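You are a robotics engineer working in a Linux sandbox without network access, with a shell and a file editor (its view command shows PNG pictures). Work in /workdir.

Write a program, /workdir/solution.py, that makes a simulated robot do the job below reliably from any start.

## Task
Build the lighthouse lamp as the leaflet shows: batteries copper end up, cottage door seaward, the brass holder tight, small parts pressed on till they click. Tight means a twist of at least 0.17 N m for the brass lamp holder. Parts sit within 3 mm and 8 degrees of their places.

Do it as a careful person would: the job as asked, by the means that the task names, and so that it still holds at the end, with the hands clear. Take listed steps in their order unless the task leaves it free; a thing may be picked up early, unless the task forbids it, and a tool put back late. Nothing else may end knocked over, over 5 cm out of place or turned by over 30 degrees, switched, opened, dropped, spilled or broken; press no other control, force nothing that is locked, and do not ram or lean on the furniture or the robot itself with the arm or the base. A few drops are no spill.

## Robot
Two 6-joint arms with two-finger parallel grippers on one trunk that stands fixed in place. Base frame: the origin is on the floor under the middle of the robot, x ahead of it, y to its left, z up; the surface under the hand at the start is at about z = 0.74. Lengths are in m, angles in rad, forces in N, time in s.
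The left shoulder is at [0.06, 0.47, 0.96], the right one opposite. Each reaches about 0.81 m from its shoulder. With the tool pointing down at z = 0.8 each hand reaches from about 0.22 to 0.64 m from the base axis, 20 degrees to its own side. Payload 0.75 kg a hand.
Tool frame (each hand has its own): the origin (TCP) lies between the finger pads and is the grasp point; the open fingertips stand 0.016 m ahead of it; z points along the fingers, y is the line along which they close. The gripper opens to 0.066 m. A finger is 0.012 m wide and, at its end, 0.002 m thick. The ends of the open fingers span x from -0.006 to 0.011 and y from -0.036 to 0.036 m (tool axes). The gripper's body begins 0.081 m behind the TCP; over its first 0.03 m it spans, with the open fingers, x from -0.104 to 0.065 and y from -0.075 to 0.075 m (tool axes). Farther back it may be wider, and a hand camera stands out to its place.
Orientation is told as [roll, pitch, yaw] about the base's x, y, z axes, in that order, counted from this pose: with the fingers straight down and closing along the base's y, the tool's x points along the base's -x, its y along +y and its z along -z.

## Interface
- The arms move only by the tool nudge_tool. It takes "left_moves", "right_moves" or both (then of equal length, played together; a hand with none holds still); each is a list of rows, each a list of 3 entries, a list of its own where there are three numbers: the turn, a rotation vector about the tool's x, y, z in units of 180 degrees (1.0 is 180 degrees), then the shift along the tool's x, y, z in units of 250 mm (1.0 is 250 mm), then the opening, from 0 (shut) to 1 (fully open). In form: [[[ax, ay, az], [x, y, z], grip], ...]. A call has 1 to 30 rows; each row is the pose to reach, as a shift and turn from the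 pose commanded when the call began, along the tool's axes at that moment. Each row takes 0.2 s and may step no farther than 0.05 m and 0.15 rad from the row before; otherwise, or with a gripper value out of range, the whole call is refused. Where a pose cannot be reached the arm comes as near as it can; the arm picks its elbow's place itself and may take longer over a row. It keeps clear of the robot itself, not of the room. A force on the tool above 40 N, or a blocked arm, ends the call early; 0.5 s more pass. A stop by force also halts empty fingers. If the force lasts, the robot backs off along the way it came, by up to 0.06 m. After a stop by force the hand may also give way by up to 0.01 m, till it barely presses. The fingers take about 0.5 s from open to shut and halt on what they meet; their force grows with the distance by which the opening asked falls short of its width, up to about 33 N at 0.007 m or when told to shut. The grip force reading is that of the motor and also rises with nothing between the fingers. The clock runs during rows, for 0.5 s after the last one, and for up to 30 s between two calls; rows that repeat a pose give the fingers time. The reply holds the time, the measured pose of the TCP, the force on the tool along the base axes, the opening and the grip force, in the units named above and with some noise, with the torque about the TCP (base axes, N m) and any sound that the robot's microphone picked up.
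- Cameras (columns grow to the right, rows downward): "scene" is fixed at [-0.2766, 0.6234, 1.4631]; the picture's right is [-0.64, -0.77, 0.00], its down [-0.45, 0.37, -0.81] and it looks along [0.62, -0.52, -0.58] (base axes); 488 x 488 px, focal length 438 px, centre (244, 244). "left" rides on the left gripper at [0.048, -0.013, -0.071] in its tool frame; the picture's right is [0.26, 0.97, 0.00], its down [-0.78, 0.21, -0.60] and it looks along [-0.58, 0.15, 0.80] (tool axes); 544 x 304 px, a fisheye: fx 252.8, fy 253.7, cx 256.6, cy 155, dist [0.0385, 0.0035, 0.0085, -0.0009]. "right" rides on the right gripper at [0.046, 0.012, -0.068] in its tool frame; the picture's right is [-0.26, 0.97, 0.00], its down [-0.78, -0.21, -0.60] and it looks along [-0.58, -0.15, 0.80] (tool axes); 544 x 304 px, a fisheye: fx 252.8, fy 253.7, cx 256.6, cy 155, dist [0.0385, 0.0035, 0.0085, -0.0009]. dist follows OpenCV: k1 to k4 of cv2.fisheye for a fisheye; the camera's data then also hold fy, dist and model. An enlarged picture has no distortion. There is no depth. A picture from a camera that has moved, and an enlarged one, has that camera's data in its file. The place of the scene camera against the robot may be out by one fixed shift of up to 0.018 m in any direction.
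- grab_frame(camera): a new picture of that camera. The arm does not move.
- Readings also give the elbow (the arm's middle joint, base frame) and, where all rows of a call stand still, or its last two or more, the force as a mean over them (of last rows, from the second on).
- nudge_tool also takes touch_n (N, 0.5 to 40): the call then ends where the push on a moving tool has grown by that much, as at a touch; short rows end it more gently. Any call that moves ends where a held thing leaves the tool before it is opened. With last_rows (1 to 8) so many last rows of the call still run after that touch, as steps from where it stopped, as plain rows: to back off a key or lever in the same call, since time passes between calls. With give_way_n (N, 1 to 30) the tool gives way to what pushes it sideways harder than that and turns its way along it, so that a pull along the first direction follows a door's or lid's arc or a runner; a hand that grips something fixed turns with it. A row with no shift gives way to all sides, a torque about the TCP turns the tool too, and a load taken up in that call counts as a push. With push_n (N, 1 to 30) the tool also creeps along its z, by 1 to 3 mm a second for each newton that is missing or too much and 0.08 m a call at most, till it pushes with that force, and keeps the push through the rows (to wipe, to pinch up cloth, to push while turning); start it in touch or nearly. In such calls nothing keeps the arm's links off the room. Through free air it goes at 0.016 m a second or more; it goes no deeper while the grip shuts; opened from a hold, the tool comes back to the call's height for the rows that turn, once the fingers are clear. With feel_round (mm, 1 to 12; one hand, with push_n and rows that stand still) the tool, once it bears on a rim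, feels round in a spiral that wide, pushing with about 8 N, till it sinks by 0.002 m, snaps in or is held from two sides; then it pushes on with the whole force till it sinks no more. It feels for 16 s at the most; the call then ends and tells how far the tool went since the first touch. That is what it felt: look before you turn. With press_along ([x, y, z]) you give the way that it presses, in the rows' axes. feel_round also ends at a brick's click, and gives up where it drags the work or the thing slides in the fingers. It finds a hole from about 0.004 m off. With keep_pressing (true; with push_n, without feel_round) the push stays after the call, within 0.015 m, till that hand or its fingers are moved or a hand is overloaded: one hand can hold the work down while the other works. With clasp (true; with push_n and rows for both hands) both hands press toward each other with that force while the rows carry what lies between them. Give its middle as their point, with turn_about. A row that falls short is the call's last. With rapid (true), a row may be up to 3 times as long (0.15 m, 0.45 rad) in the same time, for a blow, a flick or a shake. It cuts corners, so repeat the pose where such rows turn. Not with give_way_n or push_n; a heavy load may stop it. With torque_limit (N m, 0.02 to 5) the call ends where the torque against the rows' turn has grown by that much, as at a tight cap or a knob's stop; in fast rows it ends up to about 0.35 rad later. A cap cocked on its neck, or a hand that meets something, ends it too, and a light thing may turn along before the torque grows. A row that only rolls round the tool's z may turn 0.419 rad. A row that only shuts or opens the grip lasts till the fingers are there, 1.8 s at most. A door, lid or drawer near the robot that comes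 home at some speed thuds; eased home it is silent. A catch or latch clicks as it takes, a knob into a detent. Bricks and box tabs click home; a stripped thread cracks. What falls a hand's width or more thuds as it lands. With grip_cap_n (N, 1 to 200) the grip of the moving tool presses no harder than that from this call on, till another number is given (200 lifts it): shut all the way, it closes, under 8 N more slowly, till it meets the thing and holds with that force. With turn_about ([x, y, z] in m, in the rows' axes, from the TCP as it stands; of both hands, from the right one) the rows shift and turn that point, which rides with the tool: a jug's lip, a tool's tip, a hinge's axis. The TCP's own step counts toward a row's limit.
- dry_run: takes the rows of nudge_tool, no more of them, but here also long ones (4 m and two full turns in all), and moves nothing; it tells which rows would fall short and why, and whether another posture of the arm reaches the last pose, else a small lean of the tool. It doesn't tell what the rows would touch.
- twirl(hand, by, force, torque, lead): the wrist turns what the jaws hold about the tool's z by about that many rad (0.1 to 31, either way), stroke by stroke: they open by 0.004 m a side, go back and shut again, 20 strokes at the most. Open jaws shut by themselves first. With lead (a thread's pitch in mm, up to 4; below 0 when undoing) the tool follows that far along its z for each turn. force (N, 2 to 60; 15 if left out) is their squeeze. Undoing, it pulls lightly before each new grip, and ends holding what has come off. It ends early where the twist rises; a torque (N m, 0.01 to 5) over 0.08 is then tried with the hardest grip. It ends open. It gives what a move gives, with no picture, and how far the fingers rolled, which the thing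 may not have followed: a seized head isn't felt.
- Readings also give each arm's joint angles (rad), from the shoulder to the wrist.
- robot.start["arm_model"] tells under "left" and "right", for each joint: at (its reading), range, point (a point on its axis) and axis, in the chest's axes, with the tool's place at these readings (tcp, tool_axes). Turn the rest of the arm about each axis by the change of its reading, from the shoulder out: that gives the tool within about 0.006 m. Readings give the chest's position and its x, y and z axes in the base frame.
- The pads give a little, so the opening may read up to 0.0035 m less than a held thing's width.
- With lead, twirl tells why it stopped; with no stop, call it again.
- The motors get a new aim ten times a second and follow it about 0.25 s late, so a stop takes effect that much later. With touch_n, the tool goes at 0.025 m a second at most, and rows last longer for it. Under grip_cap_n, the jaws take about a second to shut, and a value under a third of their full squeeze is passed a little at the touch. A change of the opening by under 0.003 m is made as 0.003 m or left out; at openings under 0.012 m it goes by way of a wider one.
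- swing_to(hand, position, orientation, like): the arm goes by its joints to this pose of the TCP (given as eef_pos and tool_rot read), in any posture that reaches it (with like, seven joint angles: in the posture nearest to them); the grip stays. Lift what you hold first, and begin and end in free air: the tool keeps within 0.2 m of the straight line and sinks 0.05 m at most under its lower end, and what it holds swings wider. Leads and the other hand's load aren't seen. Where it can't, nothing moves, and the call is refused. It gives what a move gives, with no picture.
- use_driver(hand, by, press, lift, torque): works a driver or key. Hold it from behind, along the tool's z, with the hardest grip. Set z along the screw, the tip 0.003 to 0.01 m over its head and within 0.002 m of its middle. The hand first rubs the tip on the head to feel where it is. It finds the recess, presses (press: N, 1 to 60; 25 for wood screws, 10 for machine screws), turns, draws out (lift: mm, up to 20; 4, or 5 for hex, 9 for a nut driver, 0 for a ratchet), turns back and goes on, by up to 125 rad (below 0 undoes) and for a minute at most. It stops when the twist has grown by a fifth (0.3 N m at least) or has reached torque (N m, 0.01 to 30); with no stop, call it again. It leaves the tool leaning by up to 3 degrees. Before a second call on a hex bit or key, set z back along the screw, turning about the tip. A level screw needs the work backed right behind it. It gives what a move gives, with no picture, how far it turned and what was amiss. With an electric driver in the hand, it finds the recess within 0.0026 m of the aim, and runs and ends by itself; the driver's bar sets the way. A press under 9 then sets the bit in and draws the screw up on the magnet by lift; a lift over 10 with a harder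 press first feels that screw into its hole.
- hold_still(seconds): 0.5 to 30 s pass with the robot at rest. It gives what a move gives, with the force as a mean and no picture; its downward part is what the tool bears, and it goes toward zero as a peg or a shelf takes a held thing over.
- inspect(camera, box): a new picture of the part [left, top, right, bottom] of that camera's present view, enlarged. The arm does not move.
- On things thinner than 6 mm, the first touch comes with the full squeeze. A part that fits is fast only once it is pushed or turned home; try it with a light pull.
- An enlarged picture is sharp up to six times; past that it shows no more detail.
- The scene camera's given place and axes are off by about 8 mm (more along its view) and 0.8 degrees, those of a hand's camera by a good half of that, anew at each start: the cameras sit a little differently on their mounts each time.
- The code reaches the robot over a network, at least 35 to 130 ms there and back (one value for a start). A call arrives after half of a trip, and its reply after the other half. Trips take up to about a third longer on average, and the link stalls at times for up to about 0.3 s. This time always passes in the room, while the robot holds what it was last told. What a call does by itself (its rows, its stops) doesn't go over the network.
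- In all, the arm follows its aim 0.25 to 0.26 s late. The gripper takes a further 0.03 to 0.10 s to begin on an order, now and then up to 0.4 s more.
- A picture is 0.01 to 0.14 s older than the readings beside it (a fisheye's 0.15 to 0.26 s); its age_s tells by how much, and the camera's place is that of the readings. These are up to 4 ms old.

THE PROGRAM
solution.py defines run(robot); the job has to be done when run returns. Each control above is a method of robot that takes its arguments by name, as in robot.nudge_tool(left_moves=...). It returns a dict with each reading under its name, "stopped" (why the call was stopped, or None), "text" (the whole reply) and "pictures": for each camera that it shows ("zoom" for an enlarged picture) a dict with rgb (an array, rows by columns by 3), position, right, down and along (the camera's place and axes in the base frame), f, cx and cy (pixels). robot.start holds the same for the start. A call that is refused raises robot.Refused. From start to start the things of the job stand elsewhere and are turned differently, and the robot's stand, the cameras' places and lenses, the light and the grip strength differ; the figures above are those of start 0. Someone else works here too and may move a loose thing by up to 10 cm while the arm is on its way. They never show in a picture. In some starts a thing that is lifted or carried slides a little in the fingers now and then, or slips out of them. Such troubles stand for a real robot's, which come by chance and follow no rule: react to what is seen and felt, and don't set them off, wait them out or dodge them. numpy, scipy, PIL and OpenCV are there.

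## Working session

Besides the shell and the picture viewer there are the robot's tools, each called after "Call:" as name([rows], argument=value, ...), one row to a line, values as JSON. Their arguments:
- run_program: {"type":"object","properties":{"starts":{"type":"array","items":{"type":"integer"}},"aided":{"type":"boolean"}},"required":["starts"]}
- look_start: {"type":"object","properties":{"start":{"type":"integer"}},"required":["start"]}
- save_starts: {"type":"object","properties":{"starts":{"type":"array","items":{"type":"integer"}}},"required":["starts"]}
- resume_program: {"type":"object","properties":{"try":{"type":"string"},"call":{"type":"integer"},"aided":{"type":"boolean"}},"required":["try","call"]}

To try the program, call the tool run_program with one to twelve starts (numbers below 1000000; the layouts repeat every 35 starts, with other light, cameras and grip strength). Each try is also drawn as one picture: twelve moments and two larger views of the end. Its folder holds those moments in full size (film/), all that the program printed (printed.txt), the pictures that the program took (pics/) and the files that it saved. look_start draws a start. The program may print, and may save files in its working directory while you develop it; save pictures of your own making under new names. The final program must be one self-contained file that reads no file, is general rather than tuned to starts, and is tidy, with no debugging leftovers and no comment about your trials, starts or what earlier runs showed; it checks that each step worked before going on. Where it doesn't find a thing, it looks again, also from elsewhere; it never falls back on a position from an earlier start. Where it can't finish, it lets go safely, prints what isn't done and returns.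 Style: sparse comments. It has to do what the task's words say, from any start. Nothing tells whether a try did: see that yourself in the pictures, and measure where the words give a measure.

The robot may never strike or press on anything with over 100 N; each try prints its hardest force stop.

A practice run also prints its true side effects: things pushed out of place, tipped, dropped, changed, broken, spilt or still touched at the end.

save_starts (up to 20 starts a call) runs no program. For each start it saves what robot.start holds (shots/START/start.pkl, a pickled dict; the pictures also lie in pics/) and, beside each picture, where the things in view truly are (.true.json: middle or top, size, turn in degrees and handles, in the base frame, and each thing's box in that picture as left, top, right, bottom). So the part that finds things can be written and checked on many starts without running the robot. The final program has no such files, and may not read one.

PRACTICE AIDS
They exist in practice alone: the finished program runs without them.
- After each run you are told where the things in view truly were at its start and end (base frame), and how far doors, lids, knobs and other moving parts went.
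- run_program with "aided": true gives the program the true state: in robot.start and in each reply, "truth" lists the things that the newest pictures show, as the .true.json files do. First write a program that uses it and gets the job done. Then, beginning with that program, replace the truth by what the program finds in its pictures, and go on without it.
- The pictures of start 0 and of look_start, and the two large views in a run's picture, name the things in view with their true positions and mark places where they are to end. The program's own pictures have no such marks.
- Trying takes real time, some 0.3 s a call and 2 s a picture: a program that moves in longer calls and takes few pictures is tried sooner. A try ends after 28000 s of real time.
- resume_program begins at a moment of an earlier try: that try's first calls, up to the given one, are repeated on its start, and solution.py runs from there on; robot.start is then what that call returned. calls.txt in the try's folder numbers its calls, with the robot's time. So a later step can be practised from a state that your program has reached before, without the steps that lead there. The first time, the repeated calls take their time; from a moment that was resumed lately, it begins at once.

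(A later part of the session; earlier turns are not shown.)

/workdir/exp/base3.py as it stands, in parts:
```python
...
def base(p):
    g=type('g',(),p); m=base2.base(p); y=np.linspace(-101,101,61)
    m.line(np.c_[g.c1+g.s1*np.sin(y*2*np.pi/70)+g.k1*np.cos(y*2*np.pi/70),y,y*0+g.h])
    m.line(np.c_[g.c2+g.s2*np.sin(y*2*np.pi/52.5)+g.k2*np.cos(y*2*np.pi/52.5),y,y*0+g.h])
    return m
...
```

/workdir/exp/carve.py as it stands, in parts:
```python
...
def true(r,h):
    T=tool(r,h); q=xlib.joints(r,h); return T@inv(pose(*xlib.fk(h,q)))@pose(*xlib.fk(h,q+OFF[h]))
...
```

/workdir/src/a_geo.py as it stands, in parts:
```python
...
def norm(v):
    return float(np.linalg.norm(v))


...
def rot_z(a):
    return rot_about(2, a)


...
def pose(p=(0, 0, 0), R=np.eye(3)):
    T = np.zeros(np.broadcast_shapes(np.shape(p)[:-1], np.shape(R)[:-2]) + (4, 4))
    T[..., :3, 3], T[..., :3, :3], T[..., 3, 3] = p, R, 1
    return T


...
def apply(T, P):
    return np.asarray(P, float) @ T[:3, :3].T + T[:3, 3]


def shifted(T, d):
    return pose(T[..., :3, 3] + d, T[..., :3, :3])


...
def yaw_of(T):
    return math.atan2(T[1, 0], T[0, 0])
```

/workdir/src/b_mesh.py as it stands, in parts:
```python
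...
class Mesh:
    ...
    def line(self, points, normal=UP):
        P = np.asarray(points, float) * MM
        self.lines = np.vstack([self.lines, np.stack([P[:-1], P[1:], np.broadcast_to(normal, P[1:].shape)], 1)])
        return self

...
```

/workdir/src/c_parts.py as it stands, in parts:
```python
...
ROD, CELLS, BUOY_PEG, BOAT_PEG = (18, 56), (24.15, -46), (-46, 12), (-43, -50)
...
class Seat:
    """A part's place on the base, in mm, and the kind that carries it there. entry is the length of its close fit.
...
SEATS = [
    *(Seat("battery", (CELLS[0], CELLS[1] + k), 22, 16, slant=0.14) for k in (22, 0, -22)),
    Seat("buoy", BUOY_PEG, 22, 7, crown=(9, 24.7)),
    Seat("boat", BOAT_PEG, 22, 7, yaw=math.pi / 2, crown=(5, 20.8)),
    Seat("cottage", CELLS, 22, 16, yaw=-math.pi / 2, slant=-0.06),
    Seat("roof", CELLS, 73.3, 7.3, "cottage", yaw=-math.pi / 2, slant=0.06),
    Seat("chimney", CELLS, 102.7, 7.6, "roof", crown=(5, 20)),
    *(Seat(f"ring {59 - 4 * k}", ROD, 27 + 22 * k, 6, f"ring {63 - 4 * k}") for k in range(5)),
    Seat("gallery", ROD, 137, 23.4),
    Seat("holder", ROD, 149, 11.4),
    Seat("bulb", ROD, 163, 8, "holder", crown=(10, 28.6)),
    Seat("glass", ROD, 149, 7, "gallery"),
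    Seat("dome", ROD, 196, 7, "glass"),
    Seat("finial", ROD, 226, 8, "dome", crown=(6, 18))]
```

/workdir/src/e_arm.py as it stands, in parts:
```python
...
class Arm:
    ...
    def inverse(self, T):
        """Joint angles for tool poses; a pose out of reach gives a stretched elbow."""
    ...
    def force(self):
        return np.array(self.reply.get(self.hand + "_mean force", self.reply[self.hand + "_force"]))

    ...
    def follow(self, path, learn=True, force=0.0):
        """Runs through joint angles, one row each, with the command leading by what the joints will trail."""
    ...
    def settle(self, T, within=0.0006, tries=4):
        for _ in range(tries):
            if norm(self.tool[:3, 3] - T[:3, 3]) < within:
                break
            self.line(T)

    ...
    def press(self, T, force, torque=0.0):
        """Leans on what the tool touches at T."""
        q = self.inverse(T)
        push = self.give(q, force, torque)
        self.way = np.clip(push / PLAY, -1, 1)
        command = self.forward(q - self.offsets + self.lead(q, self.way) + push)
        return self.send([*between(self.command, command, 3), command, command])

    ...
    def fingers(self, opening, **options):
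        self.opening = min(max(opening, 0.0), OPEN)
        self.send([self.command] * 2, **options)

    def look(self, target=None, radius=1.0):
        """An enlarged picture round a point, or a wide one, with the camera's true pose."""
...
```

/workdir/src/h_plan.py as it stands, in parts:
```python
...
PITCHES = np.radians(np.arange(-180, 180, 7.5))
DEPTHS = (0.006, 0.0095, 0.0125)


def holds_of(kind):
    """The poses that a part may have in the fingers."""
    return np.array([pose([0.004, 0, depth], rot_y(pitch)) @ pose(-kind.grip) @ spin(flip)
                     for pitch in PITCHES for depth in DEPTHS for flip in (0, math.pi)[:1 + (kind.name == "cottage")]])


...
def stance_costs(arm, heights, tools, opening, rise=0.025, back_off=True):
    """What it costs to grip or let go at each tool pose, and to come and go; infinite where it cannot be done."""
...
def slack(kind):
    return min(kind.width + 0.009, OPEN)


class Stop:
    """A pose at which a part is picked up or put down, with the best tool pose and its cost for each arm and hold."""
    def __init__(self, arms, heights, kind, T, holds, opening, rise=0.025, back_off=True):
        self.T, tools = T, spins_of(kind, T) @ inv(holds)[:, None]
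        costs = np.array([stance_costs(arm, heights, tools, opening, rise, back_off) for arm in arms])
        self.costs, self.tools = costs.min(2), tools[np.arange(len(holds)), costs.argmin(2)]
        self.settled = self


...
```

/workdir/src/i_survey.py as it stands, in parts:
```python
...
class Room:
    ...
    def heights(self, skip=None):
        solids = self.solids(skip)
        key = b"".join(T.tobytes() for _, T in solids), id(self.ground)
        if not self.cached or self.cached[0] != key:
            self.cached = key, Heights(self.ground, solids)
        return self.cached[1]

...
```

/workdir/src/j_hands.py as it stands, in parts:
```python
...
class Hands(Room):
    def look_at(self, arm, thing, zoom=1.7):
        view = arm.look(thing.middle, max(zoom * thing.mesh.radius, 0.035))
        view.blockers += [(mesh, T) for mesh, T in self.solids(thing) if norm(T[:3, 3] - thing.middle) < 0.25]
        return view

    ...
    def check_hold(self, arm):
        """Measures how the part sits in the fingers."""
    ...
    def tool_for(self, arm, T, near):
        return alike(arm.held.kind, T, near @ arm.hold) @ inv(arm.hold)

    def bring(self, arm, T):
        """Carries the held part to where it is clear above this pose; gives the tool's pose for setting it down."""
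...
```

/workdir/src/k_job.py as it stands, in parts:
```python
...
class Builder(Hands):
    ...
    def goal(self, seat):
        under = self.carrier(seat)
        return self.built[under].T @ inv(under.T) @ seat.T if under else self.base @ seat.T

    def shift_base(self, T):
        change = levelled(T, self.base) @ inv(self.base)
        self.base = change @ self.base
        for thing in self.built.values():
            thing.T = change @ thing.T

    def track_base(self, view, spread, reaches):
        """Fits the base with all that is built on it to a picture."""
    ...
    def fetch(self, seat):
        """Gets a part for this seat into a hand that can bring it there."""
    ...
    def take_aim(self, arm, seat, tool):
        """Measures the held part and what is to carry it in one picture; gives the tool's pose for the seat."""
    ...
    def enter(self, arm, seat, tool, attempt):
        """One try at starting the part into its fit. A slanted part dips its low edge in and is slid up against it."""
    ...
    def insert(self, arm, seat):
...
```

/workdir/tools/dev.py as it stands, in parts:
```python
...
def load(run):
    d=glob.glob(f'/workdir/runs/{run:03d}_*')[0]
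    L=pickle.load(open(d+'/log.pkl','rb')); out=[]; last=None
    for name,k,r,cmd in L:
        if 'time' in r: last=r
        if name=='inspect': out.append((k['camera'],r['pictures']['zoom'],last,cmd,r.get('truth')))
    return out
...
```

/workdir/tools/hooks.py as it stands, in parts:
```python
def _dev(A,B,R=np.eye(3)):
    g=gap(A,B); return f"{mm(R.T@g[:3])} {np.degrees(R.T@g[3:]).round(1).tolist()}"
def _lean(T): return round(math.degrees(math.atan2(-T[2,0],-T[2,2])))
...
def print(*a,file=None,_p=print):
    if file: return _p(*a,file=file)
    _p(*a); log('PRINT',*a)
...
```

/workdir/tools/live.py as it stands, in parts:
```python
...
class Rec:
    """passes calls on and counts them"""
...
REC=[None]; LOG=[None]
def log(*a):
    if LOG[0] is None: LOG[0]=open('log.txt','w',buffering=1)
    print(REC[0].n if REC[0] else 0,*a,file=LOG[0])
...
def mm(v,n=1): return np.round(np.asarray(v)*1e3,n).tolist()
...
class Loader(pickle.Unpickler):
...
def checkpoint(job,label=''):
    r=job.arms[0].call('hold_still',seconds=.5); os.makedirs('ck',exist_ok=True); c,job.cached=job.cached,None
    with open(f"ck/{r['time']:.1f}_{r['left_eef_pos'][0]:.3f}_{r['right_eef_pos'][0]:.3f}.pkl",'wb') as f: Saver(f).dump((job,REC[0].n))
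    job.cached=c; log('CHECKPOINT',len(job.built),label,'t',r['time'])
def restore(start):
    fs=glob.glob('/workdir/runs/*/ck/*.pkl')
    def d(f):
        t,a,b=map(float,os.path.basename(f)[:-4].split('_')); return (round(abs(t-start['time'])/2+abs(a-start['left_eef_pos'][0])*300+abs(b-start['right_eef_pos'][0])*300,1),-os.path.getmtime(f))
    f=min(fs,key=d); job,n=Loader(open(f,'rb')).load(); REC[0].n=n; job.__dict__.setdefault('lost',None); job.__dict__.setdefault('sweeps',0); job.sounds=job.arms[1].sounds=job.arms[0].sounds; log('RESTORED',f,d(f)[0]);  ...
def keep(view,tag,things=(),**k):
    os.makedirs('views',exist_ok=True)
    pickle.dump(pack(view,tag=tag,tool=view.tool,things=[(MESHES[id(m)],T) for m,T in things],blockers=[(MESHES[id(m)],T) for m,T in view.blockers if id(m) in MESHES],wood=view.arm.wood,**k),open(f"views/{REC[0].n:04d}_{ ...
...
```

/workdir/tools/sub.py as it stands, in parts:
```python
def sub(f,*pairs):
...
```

```bash
cd /workdir; cat src/d_view.py src/b_mesh.py; cat tools/show.py tools/sub.py; ls; ls runs | tail -5
```

```text
# ---------------------------------------------------------------- pictures

# Against the table's colour: redness, blueness and log brightness, then their spreads.
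PAINTS = {
    "white": (-0.10, 0.28, 0.30, 0.035, 0.07, 0.28), "cream": (-0.07, -0.06, 0.35, 0.035, 0.12, 0.15),
    "slate": (-0.19, 0.50, -0.13, 0.035, 0.07, 0.17), "black": (-0.12, 0.45, -1.00, 0.08, 0.22, 0.22),
    "glass": (-0.04, -0.10, -0.45, 0.04, 0.14, 0.30), "hole": (0.00, 0.00, -0.90, 0.06, 0.16, 0.20),
    "red": (0.85, 0.14, -0.50, 0.16, 0.16, 0.22), "copper": (0.31, -0.32, -0.40, 0.09, 0.17, 0.22),
    "brass": (0.00, -0.55, -0.40, 0.07, 0.22, 0.27), "yellow": (0.02, -0.75, -0.15, 0.05, 0.20, 0.20),
    "navy": (-0.22, 1.00, -0.55, 0.11, 0.18, 0.17), "blue": (-0.42, 1.00, -0.30, 0.09, 0.16, 0.20),
    "land": (-0.30, -0.10, -0.12, 0.035, 0.07, 0.17), "sea": (-0.38, 0.66, 0.12, 0.035, 0.06, 0.15)}


def likeness(colours, mean, spread):
    return -3 * np.log1p(np.sum(np.square((colours - mean) / spread), -1) / 4) - np.log(spread).sum(-1)


class View:
    """An undistorted picture with the camera's pose T, and the things that may hide others."""

    def __init__(self, picture, T=None):
        self.rgb, self.f = picture["rgb"], picture["f"]
        self.c = np.array([picture["cx"], picture["cy"]]) - 0.5
        self.T, self.blockers = camera_pose(picture) if T is None else T, []
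        smooth = cv2.GaussianBlur(self.rgb.astype(np.float32), (0, 0), 0.8)
        self.tones = smooth @ np.float32([[0.33, 1.0, 0.5], [0.34, -1.0, 0.5], [0.33, 0.0, -1.0]])

    def weigh_colours(self):
        """For each paint, how much likelier it is than the table at each pixel; nothing where the fingers are."""
        c = cv2.GaussianBlur(self.rgb.astype(np.float32), (0, 0), 0.8) / np.float32(self.arm.wood)
        level = c.mean(2) + 0.25
        w = np.log(level / 1.25)
        colours = np.dstack([(c[..., 0] - c[..., 1]) / level + 0.085 * w, (c[..., 2] - c[..., 1]) / level - 0.27 * w, w])
        shade = np.clip(-w, 0, 0.7)[..., None]
        table = likeness(colours, np.float32([0.008, -0.01, 0]), np.float32([0.02, 0.05, 0.22]) + shade * np.float32([0.03, 0.12, 0]))
        self.evidence = {name: np.clip(likeness(colours, np.float32(v[:3]), np.float32(v[3:])) - table, -4, 14) for name, v in PAINTS.items()}
        best = np.max(list(self.evidence.values()), 0)
        self.evidence = {name: np.clip(np.minimum(e, e - best + 5) / 3, -1, 1) for name, e in self.evidence.items()}
        self.evidence["any"], self.free = np.zeros_like(w), np.ones(w.shape, np.uint8)
        self.bare = (np.abs(colours) < np.float32([0.075, 0.17, 0.45])).all(2)
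        self.ignore(self.blockers)

    def ignore(self, things, margin=2):
        self.free &= 1 - cv2.dilate(self.mask(things), np.ones((2 * margin + 1,) * 2))
        for evidence in self.evidence.values():
            evidence *= self.free

    def mask(self, things):
        image = np.zeros(self.rgb.shape[:2], np.uint8)
        for mesh, T in things:
            corners = np.clip(self.pixel(apply(T, mesh.V)), -9000, 9000).round().astype(np.int32)
            for face in corners[mesh.F[mesh.facing(apply(inv(T), self.T[:3, 3]))]]:
                cv2.fillConvexPoly(image, face, 1)
        return image

    def render(self, mesh, T, across=20):
        """A grid of pixels on the mesh, their paints, and the area that each stands for."""
        u = self.pixel(apply(T, mesh.V))
        low, size = u.min(0), np.ptp(u, axis=0)
        step = max(1.0, math.sqrt(size.prod()) / across)
        grid = low + step * (np.mgrid[:size[0] / step, :size[1] / step].reshape(2, -1).T + 0.5)
        depth, face = mesh.cast(apply(inv(T), self.T[:3, 3]), self.ray(grid) @ T[:3, :3])
        return grid[depth < 9], mesh.paint[face[depth < 9]], step * step

    def support(self, u, paint):
        """The evidence for these paints at these pixels, which may be stacked along a first axis."""
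        u, out = np.reshape(u, (-1, len(paint), 2)).astype(np.float32), 0
        for name in np.unique(paint):
            out += cv2.remap(self.evidence[name], u[:, paint == name], None, cv2.INTER_NEAREST).sum(1)
        return out

    def pixel(self, P):
        v = apply(inv(self.T), P)
        return self.c + self.f * v[..., :2] / np.maximum(v[..., 2:], 1e-3)

    def ray(self, u):
        d = (np.asarray(u, float) - self.c) / self.f
        return np.concatenate([d, np.ones(d.shape[:-1] + (1,))], -1) @ self.T[:3, :3].T

    def on_level(self, u, z):
        d = self.ray(u)
        return self.T[:3, 3] + d * (z - self.T[2, 3]) / np.minimum(d[..., 2:], -1e-3)

    def inside(self, u, margin=3):
        return np.all((u > margin) & (u < np.array(self.rgb.shape[1::-1]) - 1 - margin), axis=-1)

    def hidden(self, P, things, slack=0.0008):
        eye, out = self.T[:3, 3], np.zeros(len(P), bool)
        for mesh, T in things:
            rays = (P - eye) @ T[:3, :3]
            out |= mesh.cast(apply(inv(T), eye), rays)[0] < 1 - slack / np.linalg.norm(rays, axis=1)
        return out

    def outline(self, mesh, T, count=400):
        """Points, directions and weights along the mesh's visible edges, in its own frame."""
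        A, B, weight = mesh.edges(apply(inv(T), self.T[:3, 3]))
        length = np.minimum(np.linalg.norm(self.pixel(apply(T, A)) - self.pixel(apply(T, B)), axis=1), 1500)
        ends = np.cumsum(length)
        at = np.arange(1, ends[-1], max(2.5, ends[-1] / (2.5 * count)))
        k = np.searchsorted(ends, at)
        P = B[k] + (A[k] - B[k]) * ((ends[k] - at) / length[k])[:, None]
        keep = np.flatnonzero(self.inside(self.pixel(apply(T, P))))
        keep = keep[~self.hidden(apply(T, P[keep]), [(mesh, T)] + self.blockers)]
        return P[keep], (B - A)[k[keep]], weight[k[keep]]

    def sample(self, image, u):
        u = u.astype(np.float32)
        return cv2.remap(image, u[..., 0], u[..., 1], cv2.INTER_LINEAR, borderMode=cv2.BORDER_REPLICATE)

    def find_edges(self, u, n, reach):
        """Offsets and strengths of the four clearest edges along each normal."""
        s = np.arange(-int(reach) - 3, int(reach) + 4)
        along = n[:, ::-1] * (1, -1)
        line = sum(self.sample(self.tones, (u + k * along)[:, None] + s[None, :, None] * n[:, None]) for k in (-1.5, 0, 1.5))
        g = np.linalg.norm(line[:, 2:] - line[:, :-2], axis=2) / 3
        a, b, c = g[:, :-2], g[:, 1:-1], g[:, 2:]
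        height = np.where((b > a) & (b >= c), b, 0) / (line[:, 2:-2, 0] / 3 + 25)
        offset = s[2:-2] + 0.5 * (a - c) / np.minimum(a - 2 * b + c, -1e-6)
        best = np.argsort(-height, axis=1)[:, :4]
        return np.take_along_axis(offset, best, 1), np.take_along_axis(height, best, 1)

    def edge_rows(self, mesh, T, reach, count=400):
        """Linear equations for a step of T from the edges found near the outline."""
        P, D, weight = self.outline(mesh, T, count)
        if len(P) < 8:
            return np.zeros((0, 6)), np.zeros((0, 4)), np.zeros((0, 4)), np.zeros(0)
        W = apply(T, P)
        u = self.pixel(W)
        t = self.pixel(apply(T, P + D * 1e-3)) - u
        n = t[:, ::-1] * (1, -1) / np.maximum(np.linalg.norm(t, axis=1), 1e-12)[:, None]
        offset, height = self.find_edges(u, n, reach)
        v = apply(inv(self.T), W)
        g = (np.c_[n, -np.sum(n * v[:, :2], axis=1) / v[:, 2]] * (self.f / v[:, 2:])) @ self.T[:3, :3].T
        return np.c_[g, np.cross(W - T[:3, 3], g)], offset, height, weight


def camera_pose(picture):
    u, _, v = np.linalg.svd(np.array([picture["right"], picture["down"], picture["along"]], float).T)
    return pose(picture["position"], u @ v)


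class Fit:
    """A pose fitted to a picture's edges; score is the share of the outline that lies on an edge."""

    def __init__(self, view, mesh, T, spread, reaches=(12, 6, 3), start=None, axes=None, count=400):
        B = np.kron(np.eye(2), np.eye(3) if axes is None else axes)
        prior = B @ np.diag(1 / np.square(spread)) @ B.T
        self.T, self.score, self.count, self.info = T if start is None else start, 0.0, 0, np.zeros((6, 6))
        fine = max(0.7, 0.5 * mesh.rough * view.f / norm(apply(T, mesh.middle) - view.T[:3, 3]))
        for reach in np.maximum(reaches, 3 * fine):
            J, offset, height, weight = view.edge_rows(mesh, self.T, reach, count)
            if not len(J):
                self.score = 0.0
                return
            trust = np.clip(height / 0.04 - 0.4, 0, 1) * np.sqrt(height / np.maximum(height.max(1), 1e-6)[:, None])
            step, off = np.zeros(6), gap(self.T, T)
            for sigma in np.maximum(reach * np.array([0.6, 0.45, 0.33, 0.25, 0.2, 0.2]), fine):
                like = trust * np.exp(-0.5 * ((offset - (J @ step)[:, None]) / sigma) ** 2)
                total = like.sum(1)
                aim = (like * offset).sum(1) / np.maximum(total, 1e-9)
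                w = weight * total / (total + 0.15) / (sigma ** 2 * max(1.0, len(J) / 150))
                self.info = (J.T * w) @ J
                step = np.linalg.solve(self.info + prior, (J.T * w) @ aim - prior @ off)
            self.T = moved(self.T, step)
            hit = ((np.abs(offset - (J @ step)[:, None]) < 2.2 * fine) & (trust > 0.3)).any(1)
            self.score, self.count = float(hit @ weight / weight.sum()), int(hit.sum())


# ---------------------------------------------------------------- meshes

class Mesh:
    """Closed shells made of rings of points, and lines painted on them."""

    def __init__(self):
        self.V, self.F, self.paint = np.zeros((0, 3)), np.zeros((0, 3), int), np.zeros(0, str)
        self.lines, self.rough = np.zeros((0, 3, 3)), 0.00015

    def loft(self, rings, paints):
        """Rings run anticlockwise seen from +z and follow the outside upward."""
        n, first = len(rings[0]), len(self.V)
        paints = [paints] * len(rings) if isinstance(paints, str) else paints
        self.V = np.vstack([self.V, *rings])
        i, j = np.arange(n), (np.arange(n) + 1) % n
        for k in range(len(rings) - 1):
            a, b = first + k * n, first + (k + 1) * n
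            self.F = np.vstack([self.F, np.c_[a + i, a + j, b + j], np.c_[a + i, b + j, b + i]])
            self.paint = np.r_[self.paint, np.full(2 * n, paints[k])]
        return self

    def lathe(self, profile, paints, at=(0, 0), n=32):
        """The profile is r, z, r, z, ... in mm."""
        t = np.arange(n) * 2 * math.pi / n
        return self.loft([np.c_[at[0] + r * np.cos(t), at[1] + r * np.sin(t), np.full(n, z)] * MM
                          for r, z in np.reshape(profile, (-1, 2))], paints)

    def block(self, profile, paints, at=(0, 0)):
        """The profile is half length, half width, z, ... in mm."""
        return self.loft([np.array([[at[0] + a * i, at[1] + b * j, z] for i, j in ((1, -1), (1, 1), (-1, 1), (-1, -1))]) * MM
                          for a, b, z in np.reshape(profile, (-1, 3))], paints)

    def line(self, points, normal=UP):
        P = np.asarray(points, float) * MM
        self.lines = np.vstack([self.lines, np.stack([P[:-1], P[1:], np.broadcast_to(normal, P[1:].shape)], 1)])
        return self

    def done(self, crease=0.6):
        self.V, index = np.unique(np.round(self.V, 6) + 0.0, axis=0, return_inverse=True)
        F = index.ravel()[self.F]
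        N = np.cross(self.V[F[:, 1]] - self.V[F[:, 0]], self.V[F[:, 2]] - self.V[F[:, 0]])
        keep = np.linalg.norm(N, axis=1) > 1e-12
        self.F, self.paint = F[keep], self.paint[keep]
        self.N = N[keep] / np.linalg.norm(N[keep], axis=1)[:, None]
        owner = {(int(f[k]), int(f[(k + 1) % 3])): i for i, f in enumerate(self.F) for k in range(3)}
        E = np.array([(a, b, i, owner[b, a]) for (a, b), i in owner.items() if a < b and (b, a) in owner])
        bend = np.sum(self.N[E[:, 2]] * self.N[E[:, 3]], axis=1)
        painted = self.paint[E[:, 2]] != self.paint[E[:, 3]]
        keep = (bend < 0.99999) | painted
        self.E, self.sharp = E[keep], ((bend < math.cos(crease)) | painted)[keep]
        return self.measured()

    @staticmethod
    def joined(solids):
        mesh = Mesh()
        mesh.E, mesh.N, mesh.sharp = np.zeros((0, 4), int), np.zeros((0, 3)), np.zeros(0, bool)
        for part, T in solids:
            mesh.E = np.vstack([mesh.E, part.E + np.repeat([len(mesh.V), len(mesh.F)], 2)])
            mesh.F, mesh.V = np.vstack([mesh.F, part.F + len(mesh.V)]), np.vstack([mesh.V, apply(T, part.V)])
            mesh.N, mesh.sharp, mesh.paint = np.vstack([mesh.N, part.N @ T[:3, :3].T]), np.r_[mesh.sharp, part.sharp], np.r_[mesh.paint, part.paint]
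            mesh.lines = np.vstack([mesh.lines, part.lines @ T[:3, :3].T + np.outer((1, 1, 0), T[:3, 3])])
        return mesh.measured()

    def measured(self):
        self.middle = (self.V.min(0) + self.V.max(0)) / 2
        self.radius = np.linalg.norm(self.V - self.middle, axis=1).max()
        return self

    def facing(self, eye):
        return np.sum(self.N * (eye - self.V[self.F[:, 0]]), axis=1) > 0

    def edges(self, eye):
        """Ends of the edges that show from the eye, with 1 for outlines and paint and less for creases."""
        front = self.facing(eye)
        a, b = front[self.E[:, 2]], front[self.E[:, 3]]
        keep = (a != b) | (a & self.sharp)
        E = self.E[keep]
        weight = np.where((a != b)[keep] | (self.paint[E[:, 2]] != self.paint[E[:, 3]]), 1.0, 0.4)
        L = self.lines[np.sum(self.lines[:, 2] * (eye - self.lines[:, 0]), axis=1) > 0]
        return (np.vstack([self.V[E[:, 0]], L[:, 0]]), np.vstack([self.V[E[:, 1]], L[:, 1]]),
                np.concatenate([weight, np.ones(len(L))]))

    def cast(self, eye, rays):
        """For each ray the multiple of it at which it first meets the mesh, and that face."""
        depth, face = np.full(len(rays), np.inf), np.zeros(len(rays), int)
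        to = self.middle - eye
        near = np.flatnonzero(np.linalg.norm(np.cross(rays, to), axis=1) < self.radius * np.linalg.norm(rays, axis=1))
        front = np.flatnonzero(self.facing(eye))
        if len(near) and len(front):
            a, b, c = (self.V[self.F[front, k]] - eye for k in range(3))
            D = rays[near]
            i, j = np.nonzero((D @ np.cross(a, b).T <= 0) & (D @ np.cross(b, c).T <= 0) & (D @ np.cross(c, a).T <= 0))
            N = self.N[front[j]]
            t = np.sum(N * a[j], axis=1) / np.minimum(np.sum(N * D[i], axis=1), -1e-12)
            order = np.argsort(-t)
            depth[near[i[order]]], face[near[i[order]]] = t[order], front[j[order]]
        return depth, face


"""show.py run pattern... : montage of kept views with their outlines"""
import sys; sys.path.insert(0,'/workdir/tools')
from dev import *
def mesh_of(n): return KINDS[n].mesh if n in KINDS else globals()[n]
def load_view(f):
    p=pickle.load(open(f,'rb')); v=View(dict(rgb=cv2.imdecode(p['png'],1),f=p['f'],cx=p['c'][0]+.5,cy=p['c'][1]+.5),p['T'])
    v.__dict__.update({k:p[k] for k in p if k not in('png','c','blockers')}); v.blockers=[(finger_mesh(v.width),v.tool)]+[(mesh_of(n),T) for n,T in p['blockers']]
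    v.arm=Dummy(None); v.arm.wood=p['wood']; v.name=f.split('/')[-1][:-4]; return v
def files(run,*pats): return sorted({f for p in pats for f in glob.glob(f'/workdir/runs/{run}*/views/*{p}*')})
if __name__=='__main__':
    fs=files(*sys.argv[1:]); ims=[]; cols=2 if len(fs)<=4 else 3 if len(fs)<=6 else 4 if len(fs)<=12 else 6; size=min(544,1500//cols)
    for f in fs[:30]:
        v=load_view(f); im=draw(v,[(mesh_of(n),T) for n,T in v.things],1); k=size/max(im.shape); im=cv2.resize(im,None,fx=k,fy=k,interpolation=cv2.INTER_AREA)
        cv2.putText(im,v.name,(3,12),0,.42,(0,255,0),1); ims.append(im)
    mont(ims,'/workdir/v/g.png',cols)
def sub(f,*pairs):
    f='/workdir/src/'+f if '/' not in f else f; s=open(f).read()
    for a,b in zip(pairs[::2],pairs[1::2]):
        if isinstance(a,tuple):
            i=s.index(a[0]); j=s.index(a[1],i+1) if a[1] else len(s); s=s[:i]+b+s[j:]
        else:
            assert s.count(a)==1,(f,a,s.count(a)); s=s.replace(a,b)
    open(f,'w').write(s)
exp
pics
runs
shots
solution.py
src
start0
tools
v
026_start5
027_start5
028_start5
029_start5
030_start5
```

```bash
cd /workdir; ls runs/030_start5 runs/030_start5/film | head -50; tail -40 runs/030_start5/log.txt | cut -c1-200; python3 - <<'E'
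import json
d=json.load(open('/workdir/shots/5/pics/000_scene.true.json')) if __import__('os').path.exists('/workdir/shots/5/pics/000_scene.true.json') else None
import glob
print(glob.glob('/workdir/shots/5/pics/*'))
if d:
    for t in d['things']: print(t)
E
```

```text
runs/030_start5:
calls.txt
ck
film
film.png
log.txt
moves.pkl
pics
printed.txt
solution.py
views

runs/030_start5/film:
00_538s.png
01_568s.png
02_599s.png
03_631s.png
04_666s.png
05_701s.png
06_738s.png
07_781s.png
08_825s.png
09_871s.png
10_920s.png
11_960s.png
512     line z 156.6 err [-0.7, -0.5, -0.8] [0.3, 0.3, 0.3] [1.0, -1.0, 1.0]
513   hold 0.95 628 w 39.1 [0.0, -0.0, -0.0] [0.0, 0.0, 0.4] at [6.2, -0.3, 9.8] lean 7
513   base 0.7 53 [0.6, 0.2, -1.2] [-0.1, 0.1, -0.3]
514     line z 147.6 err [-0.4, 0.7, -2.7] [0.0, 0.1, 0.0] [5.0, -5.0, -0.0]
515     line z 147.1 err [0.9, 0.3, 3.4] [-0.1, -0.2, -0.0] [0.0, 0.0, -2.0]
516     line z 146.6 err [1.3, 0.2, -2.5] [0.0, -0.0, 0.0] [1.0, -1.0, 1.0]
517     line z 146.1 err [0.2, 0.3, -2.6] [0.0, 0.1, 0.0] [4.0, -4.0, -1.0]
518     sink z 140.6 err [-0.1, 0.2, -0.7] [0.1, -0.1, -0.1] [4.0, -3.0, 7.0]
518   ENTER 0 True [-0.1, 0.2, 1.3] [0.1, -0.1, -0.1] [4.0, -3.0, 7.0]
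519     press 4 z 139.8 err [-0.2, 0.2, -0.1] [0.1, -0.2, -0.1] [1.0, -1.0, 8.0] w 38.9
520     press 8 z 139.7 err [-0.2, 0.3, 0.0] [0.0, -0.2, -0.1] [3.0, -2.0, 13.0] w 38.9
521     press 12 z 139.7 err [-0.4, 0.5, -0.1] [-0.1, -0.2, -0.1] [1.0, 0.0, 14.0] w 38.9
522     press 1 z 139.6 err [-0.0, -0.1, 0.2] [-0.1, 0.1, -0.0] [4.0, -4.0, 7.0] w 39.1
523   hold 0.94 588 w 39.1 [-0.0, 0.0, -0.0] [0.0, 0.5, 0.3] at [6.2, -0.3, 9.8] lean 8
523   HOME True 1.5 []
526   SEATED ring 43 0.93 [-1.8, 1.0, 1.6] [0.1, 0.1, 0.0] []
527 CHECKPOINT 13  t 913.1
527 PLAN gallery [419.0, 286.0, 750.0] 0 left lean 7 halt None 0.5s
529   refit gallery True 0.89 [1.1, 0.1, 0.3] [-0.2, 0.2, -0.0]
535     line z 45.1 err [0.0, 0.7, -0.7] [0.2, 0.0, -0.1] [0.0, -0.0, -2.0]
536   hold 0.97 837 w 53.6 [2.8, -0.2, 0.1] [-0.0, 0.2, 0.3] at [6.5, -0.2, 5.8] lean 8
538   hold 0.97 843 w 53.6 [0.0, 0.0, -0.0] [0.0, 0.0, 0.3] at [6.5, -0.2, 5.8] lean 8
539   base 0.78 205 [-0.6, -0.1, -0.4] [-0.1, 0.2, 0.3]
540     line z 193.0 err [1.4, -0.1, -1.1] [-0.0, -0.4, 0.2] [1.0, -1.0, 1.0]
541   hold 0.97 838 w 53.6 [-0.0, 0.0, 0.0] [0.0, 0.0, 0.3] at [6.5, -0.2, 5.8] lean 8
541   base 0.59 58 [0.3, 0.3, -1.0] [0.1, 0.3, -0.6]
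542     line z 184.0 err [-1.3, 0.4, -2.2] [0.2, 0.3, 0.1] [-2.0, 2.0, 0.0]
543     line z 183.5 err [0.9, -0.7, 0.8] [-0.1, 0.1, -0.0] [-2.0, 2.0, -0.0]
544     line z 183.0 err [-0.0, 1.0, -0.5] [0.1, 0.1, -0.0] [7.0, -7.0, 0.0]
545     line z 182.5 err [0.6, 0.9, 0.2] [0.1, -0.3, 0.0] [-3.0, 4.0, -1.0]
546     sink z 177.0 err [-1.8, 0.7, -8.4] [0.6, 0.7, 0.1] [2.0, -2.0, 0.0]
546   ENTER 0 True [-1.8, 0.7, 11.0] [0.6, 0.7, 0.1] [2.0, -2.0, 0.0]
547     line z 163.5 err [-1.6, -0.1, -1.4] [0.1, 0.4, 0.1] [6.0, -6.0, 1.0]
548     press 4 z 162.1 err [-1.1, 0.6, -3.7] [0.2, 0.1, 0.1] [3.0, -3.0, 8.0] w 53.6
549     press 8 z 158.4 err [-1.0, 0.6, -0.1] [0.2, -0.0, 0.1] [1.0, -1.0, 14.0] w 53.6
550     press 1 z 158.3 err [-0.1, -0.0, 0.1] [-0.1, -0.1, -0.0] [3.0, -3.0, 7.0] w 53.6
551   hold 0.97 834 w 53.6 [-0.0, 0.0, -0.0] [0.0, 0.1, 0.3] at [6.5, -0.2, 5.7] lean 8
551   HOME True 1.2 []
554   SEATED gallery 0.97 [-1.3, -0.2, 1.2] [0.0, -0.2, -0.0] []
555 CHECKPOINT 14  t 960.1
['/workdir/shots/5/pics/000_scene.png', '/workdir/shots/5/pics/000_left.json', '/workdir/shots/5/pics/000_left.png', '/workdir/shots/5/pics/000_scene.json', '/workdir/shots/5/pics/000_scene.true.json', '/workdir/shots/5/pics/000_right.true.json', '/workdir/shots/5/pics/000_right.png', '/workdir/shots/5/pics/000_left.true.json', '/workdir/shots/5/pics/000_right.json']
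{'name': 'tower ring', 'centre': [0.578, 0.216, 0.754], 'size': [0.059, 0.059, 0.028], 'yaw': -131.0, 'tilt': 0, 'foot_top_z': [0.74, 0.768], 'box': [157, 263, 183, 288]}
{'name': 'tower ring', 'centre': [0.378, 0.156, 0.754], 'size': [0.055, 0.055, 0.028], 'yaw': -157.0, 'tilt': 0, 'foot_top_z': [0.74, 0.768], 'box': [242, 295, 257, 318]}
{'name': 'tower ring', 'centre': [0.583, 0.453, 0.754], 'size': [0.051, 0.051, 0.028], 'yaw': 66.0, 'tilt': 0, 'foot_top_z': [0.74, 0.768], 'box': [71, 326, 97, 351]}
{'name': 'tower ring', 'centre': [0.587, 0.07, 0.754], 'size': [0.047, 0.047, 0.028], 'yaw': 157.0, 'tilt': 0, 'foot_top_z': [0.74, 0.768], 'box': [203, 230, 222, 249]}
{'name': 'tower ring', 'centre': [0.41, 0.391, 0.754], 'size': [0.043, 0.043, 0.028], 'yaw': -137.0, 'tilt': 0, 'foot_top_z': [0.74, 0.768], 'box': [153, 355, 175, 378]}
{'name': 'night light battery', 'centre': [0.609, -0.176, 0.765], 'size': [0.014, 0.014, 0.05], 'yaw': 6.0, 'tilt': 0, 'foot_top_z': [0.74, 0.79]}
{'name': 'night light battery', 'centre': [0.624, -0.037, 0.765], 'size': [0.014, 0.014, 0.05], 'yaw': -112.0, 'tilt': 0, 'foot_top_z': [0.74, 0.79]}
{'name': 'night light battery', 'centre': [0.491, -0.137, 0.765], 'size': [0.014, 0.014, 0.05], 'yaw': 5.0, 'tilt': 0, 'foot_top_z': [0.74, 0.79], 'box': [295, 200, 301, 218]}
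{'name': 'lighthouse gallery', 'centre': [0.419, 0.28, 0.749], 'size': [0.056, 0.056, 0.019], 'yaw': -107.0, 'tilt': 0, 'foot_top_z': [0.74, 0.759], 'box': [186, 317, 213, 342]}
{'name': 'lantern glass', 'centre': [0.577, 0.358, 0.767], 'size': [0.042, 0.042, 0.054], 'yaw': 84.0, 'tilt': 0, 'foot_top_z': [0.74, 0.794], 'box': [108, 291, 132, 323]}
{'name': 'lantern dome', 'centre': [0.279, 0.259, 0.759], 'size': [0.05, 0.05, 0.038], 'yaw': -160.0, 'tilt': 0, 'foot_top_z': [0.74, 0.778], 'box': [245, 349, 259, 373]}
{'name': 'toy cottage', 'centre': [0.312, -0.139, 0.769], 'size': [0.078, 0.05, 0.059], 'yaw': 87.0, 'tilt': 0, 'foot_top_z': [0.74, 0.799], 'box': [339, 218, 380, 264]}
{'name': 'cottage roof', 'centre': [0.534, -0.438, 0.758], 'size': [0.086, 0.056, 0.037], 'yaw': 163.0, 'tilt': 0, 'foot_top_z': [0.74, 0.777], 'box': [336, 139, 371, 164]}
{'name': 'brass lamp holder', 'centre': [0.356, -0.051, 0.751], 'size': [0.024, 0.023, 0.022], 'yaw': 97.0, 'tilt': 0, 'foot_top_z': [0.74, 0.762], 'box': [316, 251, 326, 264]}
{'name': 'night light bulb', 'centre': [0.578, -0.062, 0.748], 'size': [0.016, 0.016, 0.03], 'yaw': 15.0, 'tilt': 90, 'foot_top_z': [0.74, 0.756]}
{'name': 'brass finial', 'centre': [0.25, 0.052, 0.747], 'size': [0.014, 0.014, 0.02], 'yaw': 131.0, 'tilt': 90, 'foot_top_z': [0.74, 0.754], 'box': [328, 303, 335, 313]}
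```

View /workdir/start0/pics/000_scene.png

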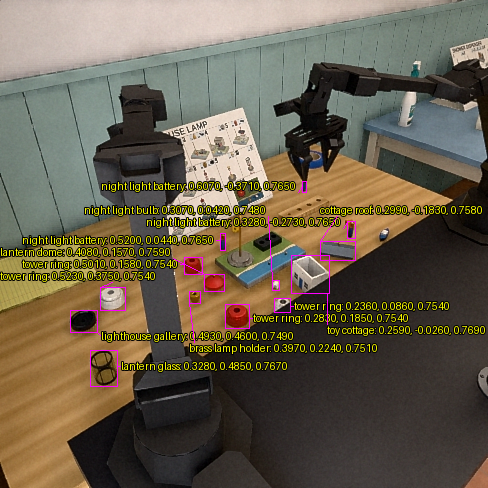

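```bash
cd /workdir; python3 - <<'E'
import sys; sys.path.insert(0,'tools')
from sub import sub
sub('c_parts.py','''    *(Seat(f"ring {59 - 4 * k}", ROD, 27 + 22 * k, 6, f"ring {63 - 4 * k}") for k in range(5)),
    Seat("gallery", ROD, 137, 23.4),
    Seat("holder", ROD, 149, 11.4),
    Seat("bulb", ROD, 163, 8, "holder", crown=(10, 28.6)),
    Seat("glass", ROD, 149, 7, "gallery"),
    Seat("dome", ROD, 196, 7, "glass"),
    Seat("finial", ROD, 226, 8, "dome", crown=(6, 18))]''','''    *(Seat(f"ring {59 - 4 * k}", ROD, 28 + 22 * k, 6, f"ring {63 - 4 * k}") for k in range(5)),
    Seat("gallery", ROD, 138, 22.4),
    Seat("holder", ROD, 150, 10.4),
    Seat("bulb", ROD, 164, 8, "holder", crown=(10, 28.6)),
    Seat("glass", ROD, 150, 7, "gallery"),
    Seat("dome", ROD, 197, 7, "glass"),
    Seat("finial", ROD, 227, 8, "dome", crown=(6, 18))]''')
sub('h_plan.py','''        costs = np.array([stance_costs(arm, heights, tools, opening, rise, back_off) for arm in arms])
        self.costs''','''        costs = np.array([stance_costs(arm, heights, tools, opening, rise, back_off) for arm in arms])
        if kind.name == "holder" and T[2, 3] > TABLE + 0.1:
            costs = np.mean([np.roll(costs, k, 2) for k in range(STROKE // 10 + 1)], 0)
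        self.costs''','''DEPTHS = (0.006, 0.0095, 0.0125)
''','''DEPTHS = (0.006, 0.0095, 0.0125)
STROKE = 80
''')
E
cat > exp/reach.py <<'E'
import sys; sys.path.insert(0,'/workdir/tools')
from live import *
class RB:
    start=pickle.load(open('/workdir/shots/5/start.pkl','rb'))
REC[0]=Rec.__new__(Rec); REC[0].n=0
job,n=Loader(open(sorted(glob.glob('/workdir/runs/030*/ck/*.pkl'),key=os.path.getmtime)[-1],'rb')).load()
print(len(job.built),job.base[:3,3],yaw_of(job.base))
seat=SEATS[14]; kind=seat.kind; holds=holds_of(kind)
base0=job.base.copy()
for rod in [None,(0.45,0.1),(0.48,0.03),(0.51,0.03),(0.53,0.0),(0.55,0)]:
    if rod: 
        g=job.goal(seat); job.shift_base(shifted(job.base,np.r_[np.array(rod)-g[:2,3],0])); job.loose=[]
    g=job.goal(seat)
    for S in (60,80,100,120):
        STROKE=S
        import live; live.STROKE=S
        st=Stop(job.arms,job.heights(),kind,g,holds,slack(kind),0.025,False)
        k,h=np.unravel_index(st.costs.argmin(),st.costs.shape)
        T=st.tools[k,h]
        print(g[:2,3],round(norm((g[:3,3]-job.arms[k].shoulder)[:2]),3),S,k,st.costs.min().round(2),'lean',live._lean(T),'depth',mm(apply(holds[h],kind.grip)),job.arms[k].inverse(T).round(2))
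E
cd /tmp && python3 /workdir/exp/reach.py
```

```text
14 [0.4641 0.0072 0.74  ] 0.00659728386407985
[0.4817 0.0633] 0.586 60 0 0.7 lean 15 depth [4.0, 0.0, 12.5] [-0.82  0.74  0.93  0.17  1.27 -0.69]
[0.4817 0.0633] 0.586 80 0 0.7 lean 15 depth [4.0, 0.0, 12.5] [-0.83  0.77  0.88  0.2   1.32 -0.87]
[0.4817 0.0633] 0.586 100 0 0.71 lean 15 depth [4.0, 0.0, 12.5] [-0.84  0.81  0.81  0.23  1.39 -1.05]
[0.4817 0.0633] 0.586 120 0 0.72 lean 15 depth [4.0, 0.0, 12.5] [-0.85  0.85  0.72  0.25  1.48 -1.22]
[0.45 0.1 ] 0.538 60 0 0.48 lean 0 depth [4.0, 0.0, 12.5] [-0.77  0.71  0.97 -0.    1.47  1.32]
[0.45 0.1 ] 0.538 80 0 0.48 lean 0 depth [4.0, 0.0, 12.5] [-0.77  0.71  0.96 -0.    1.47  0.97]
[0.45 0.1 ] 0.538 100 0 0.48 lean 0 depth [4.0, 0.0, 12.5] [-0.76  0.72  0.95 -0.    1.47  0.63]
[0.45 0.1 ] 0.538 120 0 0.48 lean 0 depth [4.0, 0.0, 12.5] [-0.76  0.72  0.95 -0.    1.48  0.28]
[0.48 0.03] 0.608 60 0 0.81 lean 15 depth [4.0, 0.0, 12.5] [-0.85  0.84  0.75  0.13  1.33 -0.52]
[0.48 0.03] 0.608 80 0 0.87 lean 15 depth [4.0, 0.0, 12.5] [-0.86  0.87  0.68  0.17  1.39 -0.71]
[0.48 0.03] 0.608 100 0 0.93 lean 23 depth [4.0, 0.0, 12.5] [-0.91  0.81  0.83  0.32  1.27 -0.98]
[0.48 0.03] 0.608 120 0 1.22 lean 30 depth [4.0, 0.0, 12.5] [-0.96  0.82  0.85  0.5   1.28 -1.24]
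[0.51 0.03] 0.629 60 0 0.98 lean 23 depth [4.0, 0.0, 12.5] [-0.85  0.87  0.72  0.26  1.25 -0.73]
[0.51 0.03] 0.629 80 0 1.09 lean 23 depth [4.0, 0.0, 12.5] [-0.87  0.94  0.59  0.3   1.37 -0.9 ]
[0.51 0.03] 0.629 100 0 1.26 lean 30 depth [4.0, 0.0, 12.5] [-0.92  0.93  0.64  0.48  1.34 -1.16]
[0.51 0.03] 0.629 120 0 2.21 lean 45 depth [4.0, 0.0, 12.5] [-1.    0.98  0.65  0.78  1.38 -1.47]
[0.53 0.  ] 0.665 60 1 1.63 lean 38 depth [4.0, 0.0, 12.5] [ 0.69  0.8   0.93  0.42  0.87 -0.73]
[0.53 0.  ] 0.665 80 1 1.68 lean 38 depth [4.0, 0.0, 12.5] [ 0.66  0.87  0.8   0.51  1.02 -0.92]
[0.53 0.  ] 0.665 100 1 3.04 lean 53 depth [4.0, 0.0, 12.5] [ 0.57  0.87  0.93  0.93  0.98 -1.4 ]
[0.53 0.  ] 0.665 120 0 inf lean 0 depth [4.0, 0.0, 6.0] [-0.78  1.15  0.2   0.    1.79 -0.79]
[0.55 0.  ] 0.679 60 1 1.68 lean 38 depth [4.0, 0.0, 12.5] [ 0.67  0.89  0.77  0.41  0.95 -0.71]
[0.55 0.  ] 0.679 80 1 2.14 lean 45 depth [4.0, 0.0, 12.5] [ 0.61  0.89  0.83  0.68  0.94 -1.07]
[0.55 0.  ] 0.679 100 0 inf lean 0 depth [4.0, 0.0, 6.0] [-0.76  1.15  0.2   0.    1.79 -0.77]
[0.55 0.  ] 0.679 120 0 inf lean 0 depth [4.0, 0.0, 6.0] [-0.76  1.15  0.2   0.    1.79 -0.77]
```

```bash
cd /workdir; cat > solution.py <<'E'
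import sys; sys.path.insert(0,'/workdir/tools')
from live import *
import live, traceback
def st(job,arm,seat,tag):
    T=arm.tool@arm.hold; g=job.goal(seat); tq=np.array(arm.reply[arm.hand+'_wrist_torque'])
    log(tag,'pos',mm(T[:3,3]-g[:3,3]),'yaw',round(math.degrees(yaw_of(T))),'tilt',np.degrees(T[:2,2]).round(1),'F',arm.force.round(),'tq',tq.round(2),'tz',round(tq@arm.tool[:3,2],3),'lag',mm(arm.inverse(arm.command)-arm.joints+arm.offsets),'w',mm(arm.width),arm.reply[arm.hand+'_finger_force'])
def run(robot):
    REC[0]=rb=Rec(robot)
    try:
        job=restore(robot.start); seat=SEATS[14]
        arm=job.fetch(seat)
        tool,rise=job.bring(arm,job.goal(seat))
        job.track_base(arm.look(job.base[:3,3],1.0),0.004,(16,8,4,3))
        tool=job.tool_for(arm,job.goal(seat),tool)
        arm.line(shifted(tool,UP*(seat.entry+0.012)),0.012)
        tool=job.take_aim(arm,seat,tool)
        checkpoint(job,'over rod')
        job.enter(arm,seat,tool,0); st(job,arm,seat,'entered')
        job.check_hold(arm); st(job,arm,seat,'entered')
        def at(turn,z): 
            f=job.goal(seat)[:3,3]
            return pose(f+UP*z,rot_z(turn))@shifted(tool,-f)
        for k in range(10):
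            z=(arm.tool@arm.hold)[2,3]-job.goal(seat)[2,3]
            for a,b in ((0,-40),(-40,-80)):
                arm.follow(arm.inverse(np.array([at(math.radians(t),z) for t in np.linspace(a,b,9)[1:]])),force=3); st(job,arm,seat,f'stroke {k} {b}')
            job.check_hold(arm); st(job,arm,seat,'  seen')
            z=(arm.tool@arm.hold)[2,3]-job.goal(seat)[2,3]
            arm.press(arm.tool,0.5)
            arm.fingers(slack(seat.kind))
            arm.follow(arm.inverse(np.array([at(math.radians(t),z) for t in np.linspace(-80,0,12)[1:]])),learn=False)
            v=job.look_at(arm,arm.held); T=shifted(job.goal(seat),UP*z)
            f=Fit(v,seat.kind.mesh,T,[0.001,0.001,0.002,0.02,0.02,0.01],(14,7,4,3)); keep(v,'free holder',[(seat.kind.mesh,f.T)])
            log('  free',round(f.score,2),live._dev(f.T,job.goal(seat)))
            arm.settle(at(0,z),0.0007,2); st(job,arm,seat,'  back')
            arm.fingers(0); st(job,arm,seat,'  shut')
        arm.fingers(slack(seat.kind)); arm.line(shifted(arm.tool,UP*0.04)); job.built[seat]=arm.held; arm.held=None
        checkpoint(job,'end')
    except Exception: log(traceback.format_exc()[-900:])
E
```

```text
(no output)
```

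Call:
resume_program(try="030_start5", call=555)

```text
start 5: the program ran to its end; ended at 1163 s after 120 calls; force stops 0; side effects: none; picture: runs/031_start5/film.png
truly, at the start (base frame, m): tower ring middle [0.578, 0.216, 0.754], turned -131.0 degrees; tower ring middle [0.378, 0.156, 0.754], turned -157.0 degrees; tower ring middle [0.583, 0.453, 0.754], turned 66.0 degrees; tower ring middle [0.587, 0.07, 0.754], turned 157.0 degrees; tower ring middle [0.41, 0.391, 0.754], turned -137.0 degrees; night light battery middle [0.609, -0.176, 0.765], turned 6.0 degrees; night light battery middle [0.624, -0.037, 0.765], turned -112.0 degrees; night light battery middle [0.491, -0.137, 0.765], turned 5.0 degrees; lighthouse gallery middle [0.419, 0.28, 0.749], turned -107.0 degrees; lantern glass middle [0.577, 0.358, 0.767], turned 84.0 degrees; lantern dome middle [0.279, 0.259, 0.759], turned -160.0 degrees; toy cottage middle [0.312, -0.139, 0.769], turned 87.0 degrees; cottage roof middle [0.534, -0.438, 0.758], turned 163.0 degrees; brass lamp holder middle [0.356, -0.051, 0.751], turned 97.0 degrees; night light bulb middle [0.578, -0.062, 0.748], turned 15.0 degrees; brass finial middle [0.25, 0.052, 0.747], turned 131.0 degrees
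truly, at the end (base frame, m): tower ring middle [0.478, 0.057, 0.782], turned 102.0 degrees; tower ring middle [0.477, 0.057, 0.804], turned 75.0 degrees; tower ring middle [0.477, 0.057, 0.826], turned 36.0 degrees; tower ring middle [0.477, 0.058, 0.848], turned -116.0 degrees; tower ring middle [0.478, 0.057, 0.87], turned 69.0 degrees; lighthouse gallery middle [0.478, 0.057, 0.887], turned 5.0 degrees; lantern glass middle [0.577, 0.358, 0.767], turned 84.0 degrees; lantern dome middle [0.279, 0.259, 0.759], turned -160.0 degrees; toy cottage middle [0.487, -0.044, 0.791], turned -89.0 degrees; cottage roof middle [0.487, -0.044, 0.832], turned -89.0 degrees; brass lamp holder middle [0.478, 0.058, 0.903], turned 66.0 degrees; night light bulb middle [0.578, -0.062, 0.748], turned 15.0 degrees; brass finial middle [0.25, 0.052, 0.747], turned 131.0 degrees; toy buoy middle [0.415, 0.012, 0.777], turned 101.0 degrees; chimney pot middle [0.487, -0.044, 0.853], turned -91.0 degrees; toy boat middle [0.419, -0.049, 0.772], turned -88.0 degrees
```

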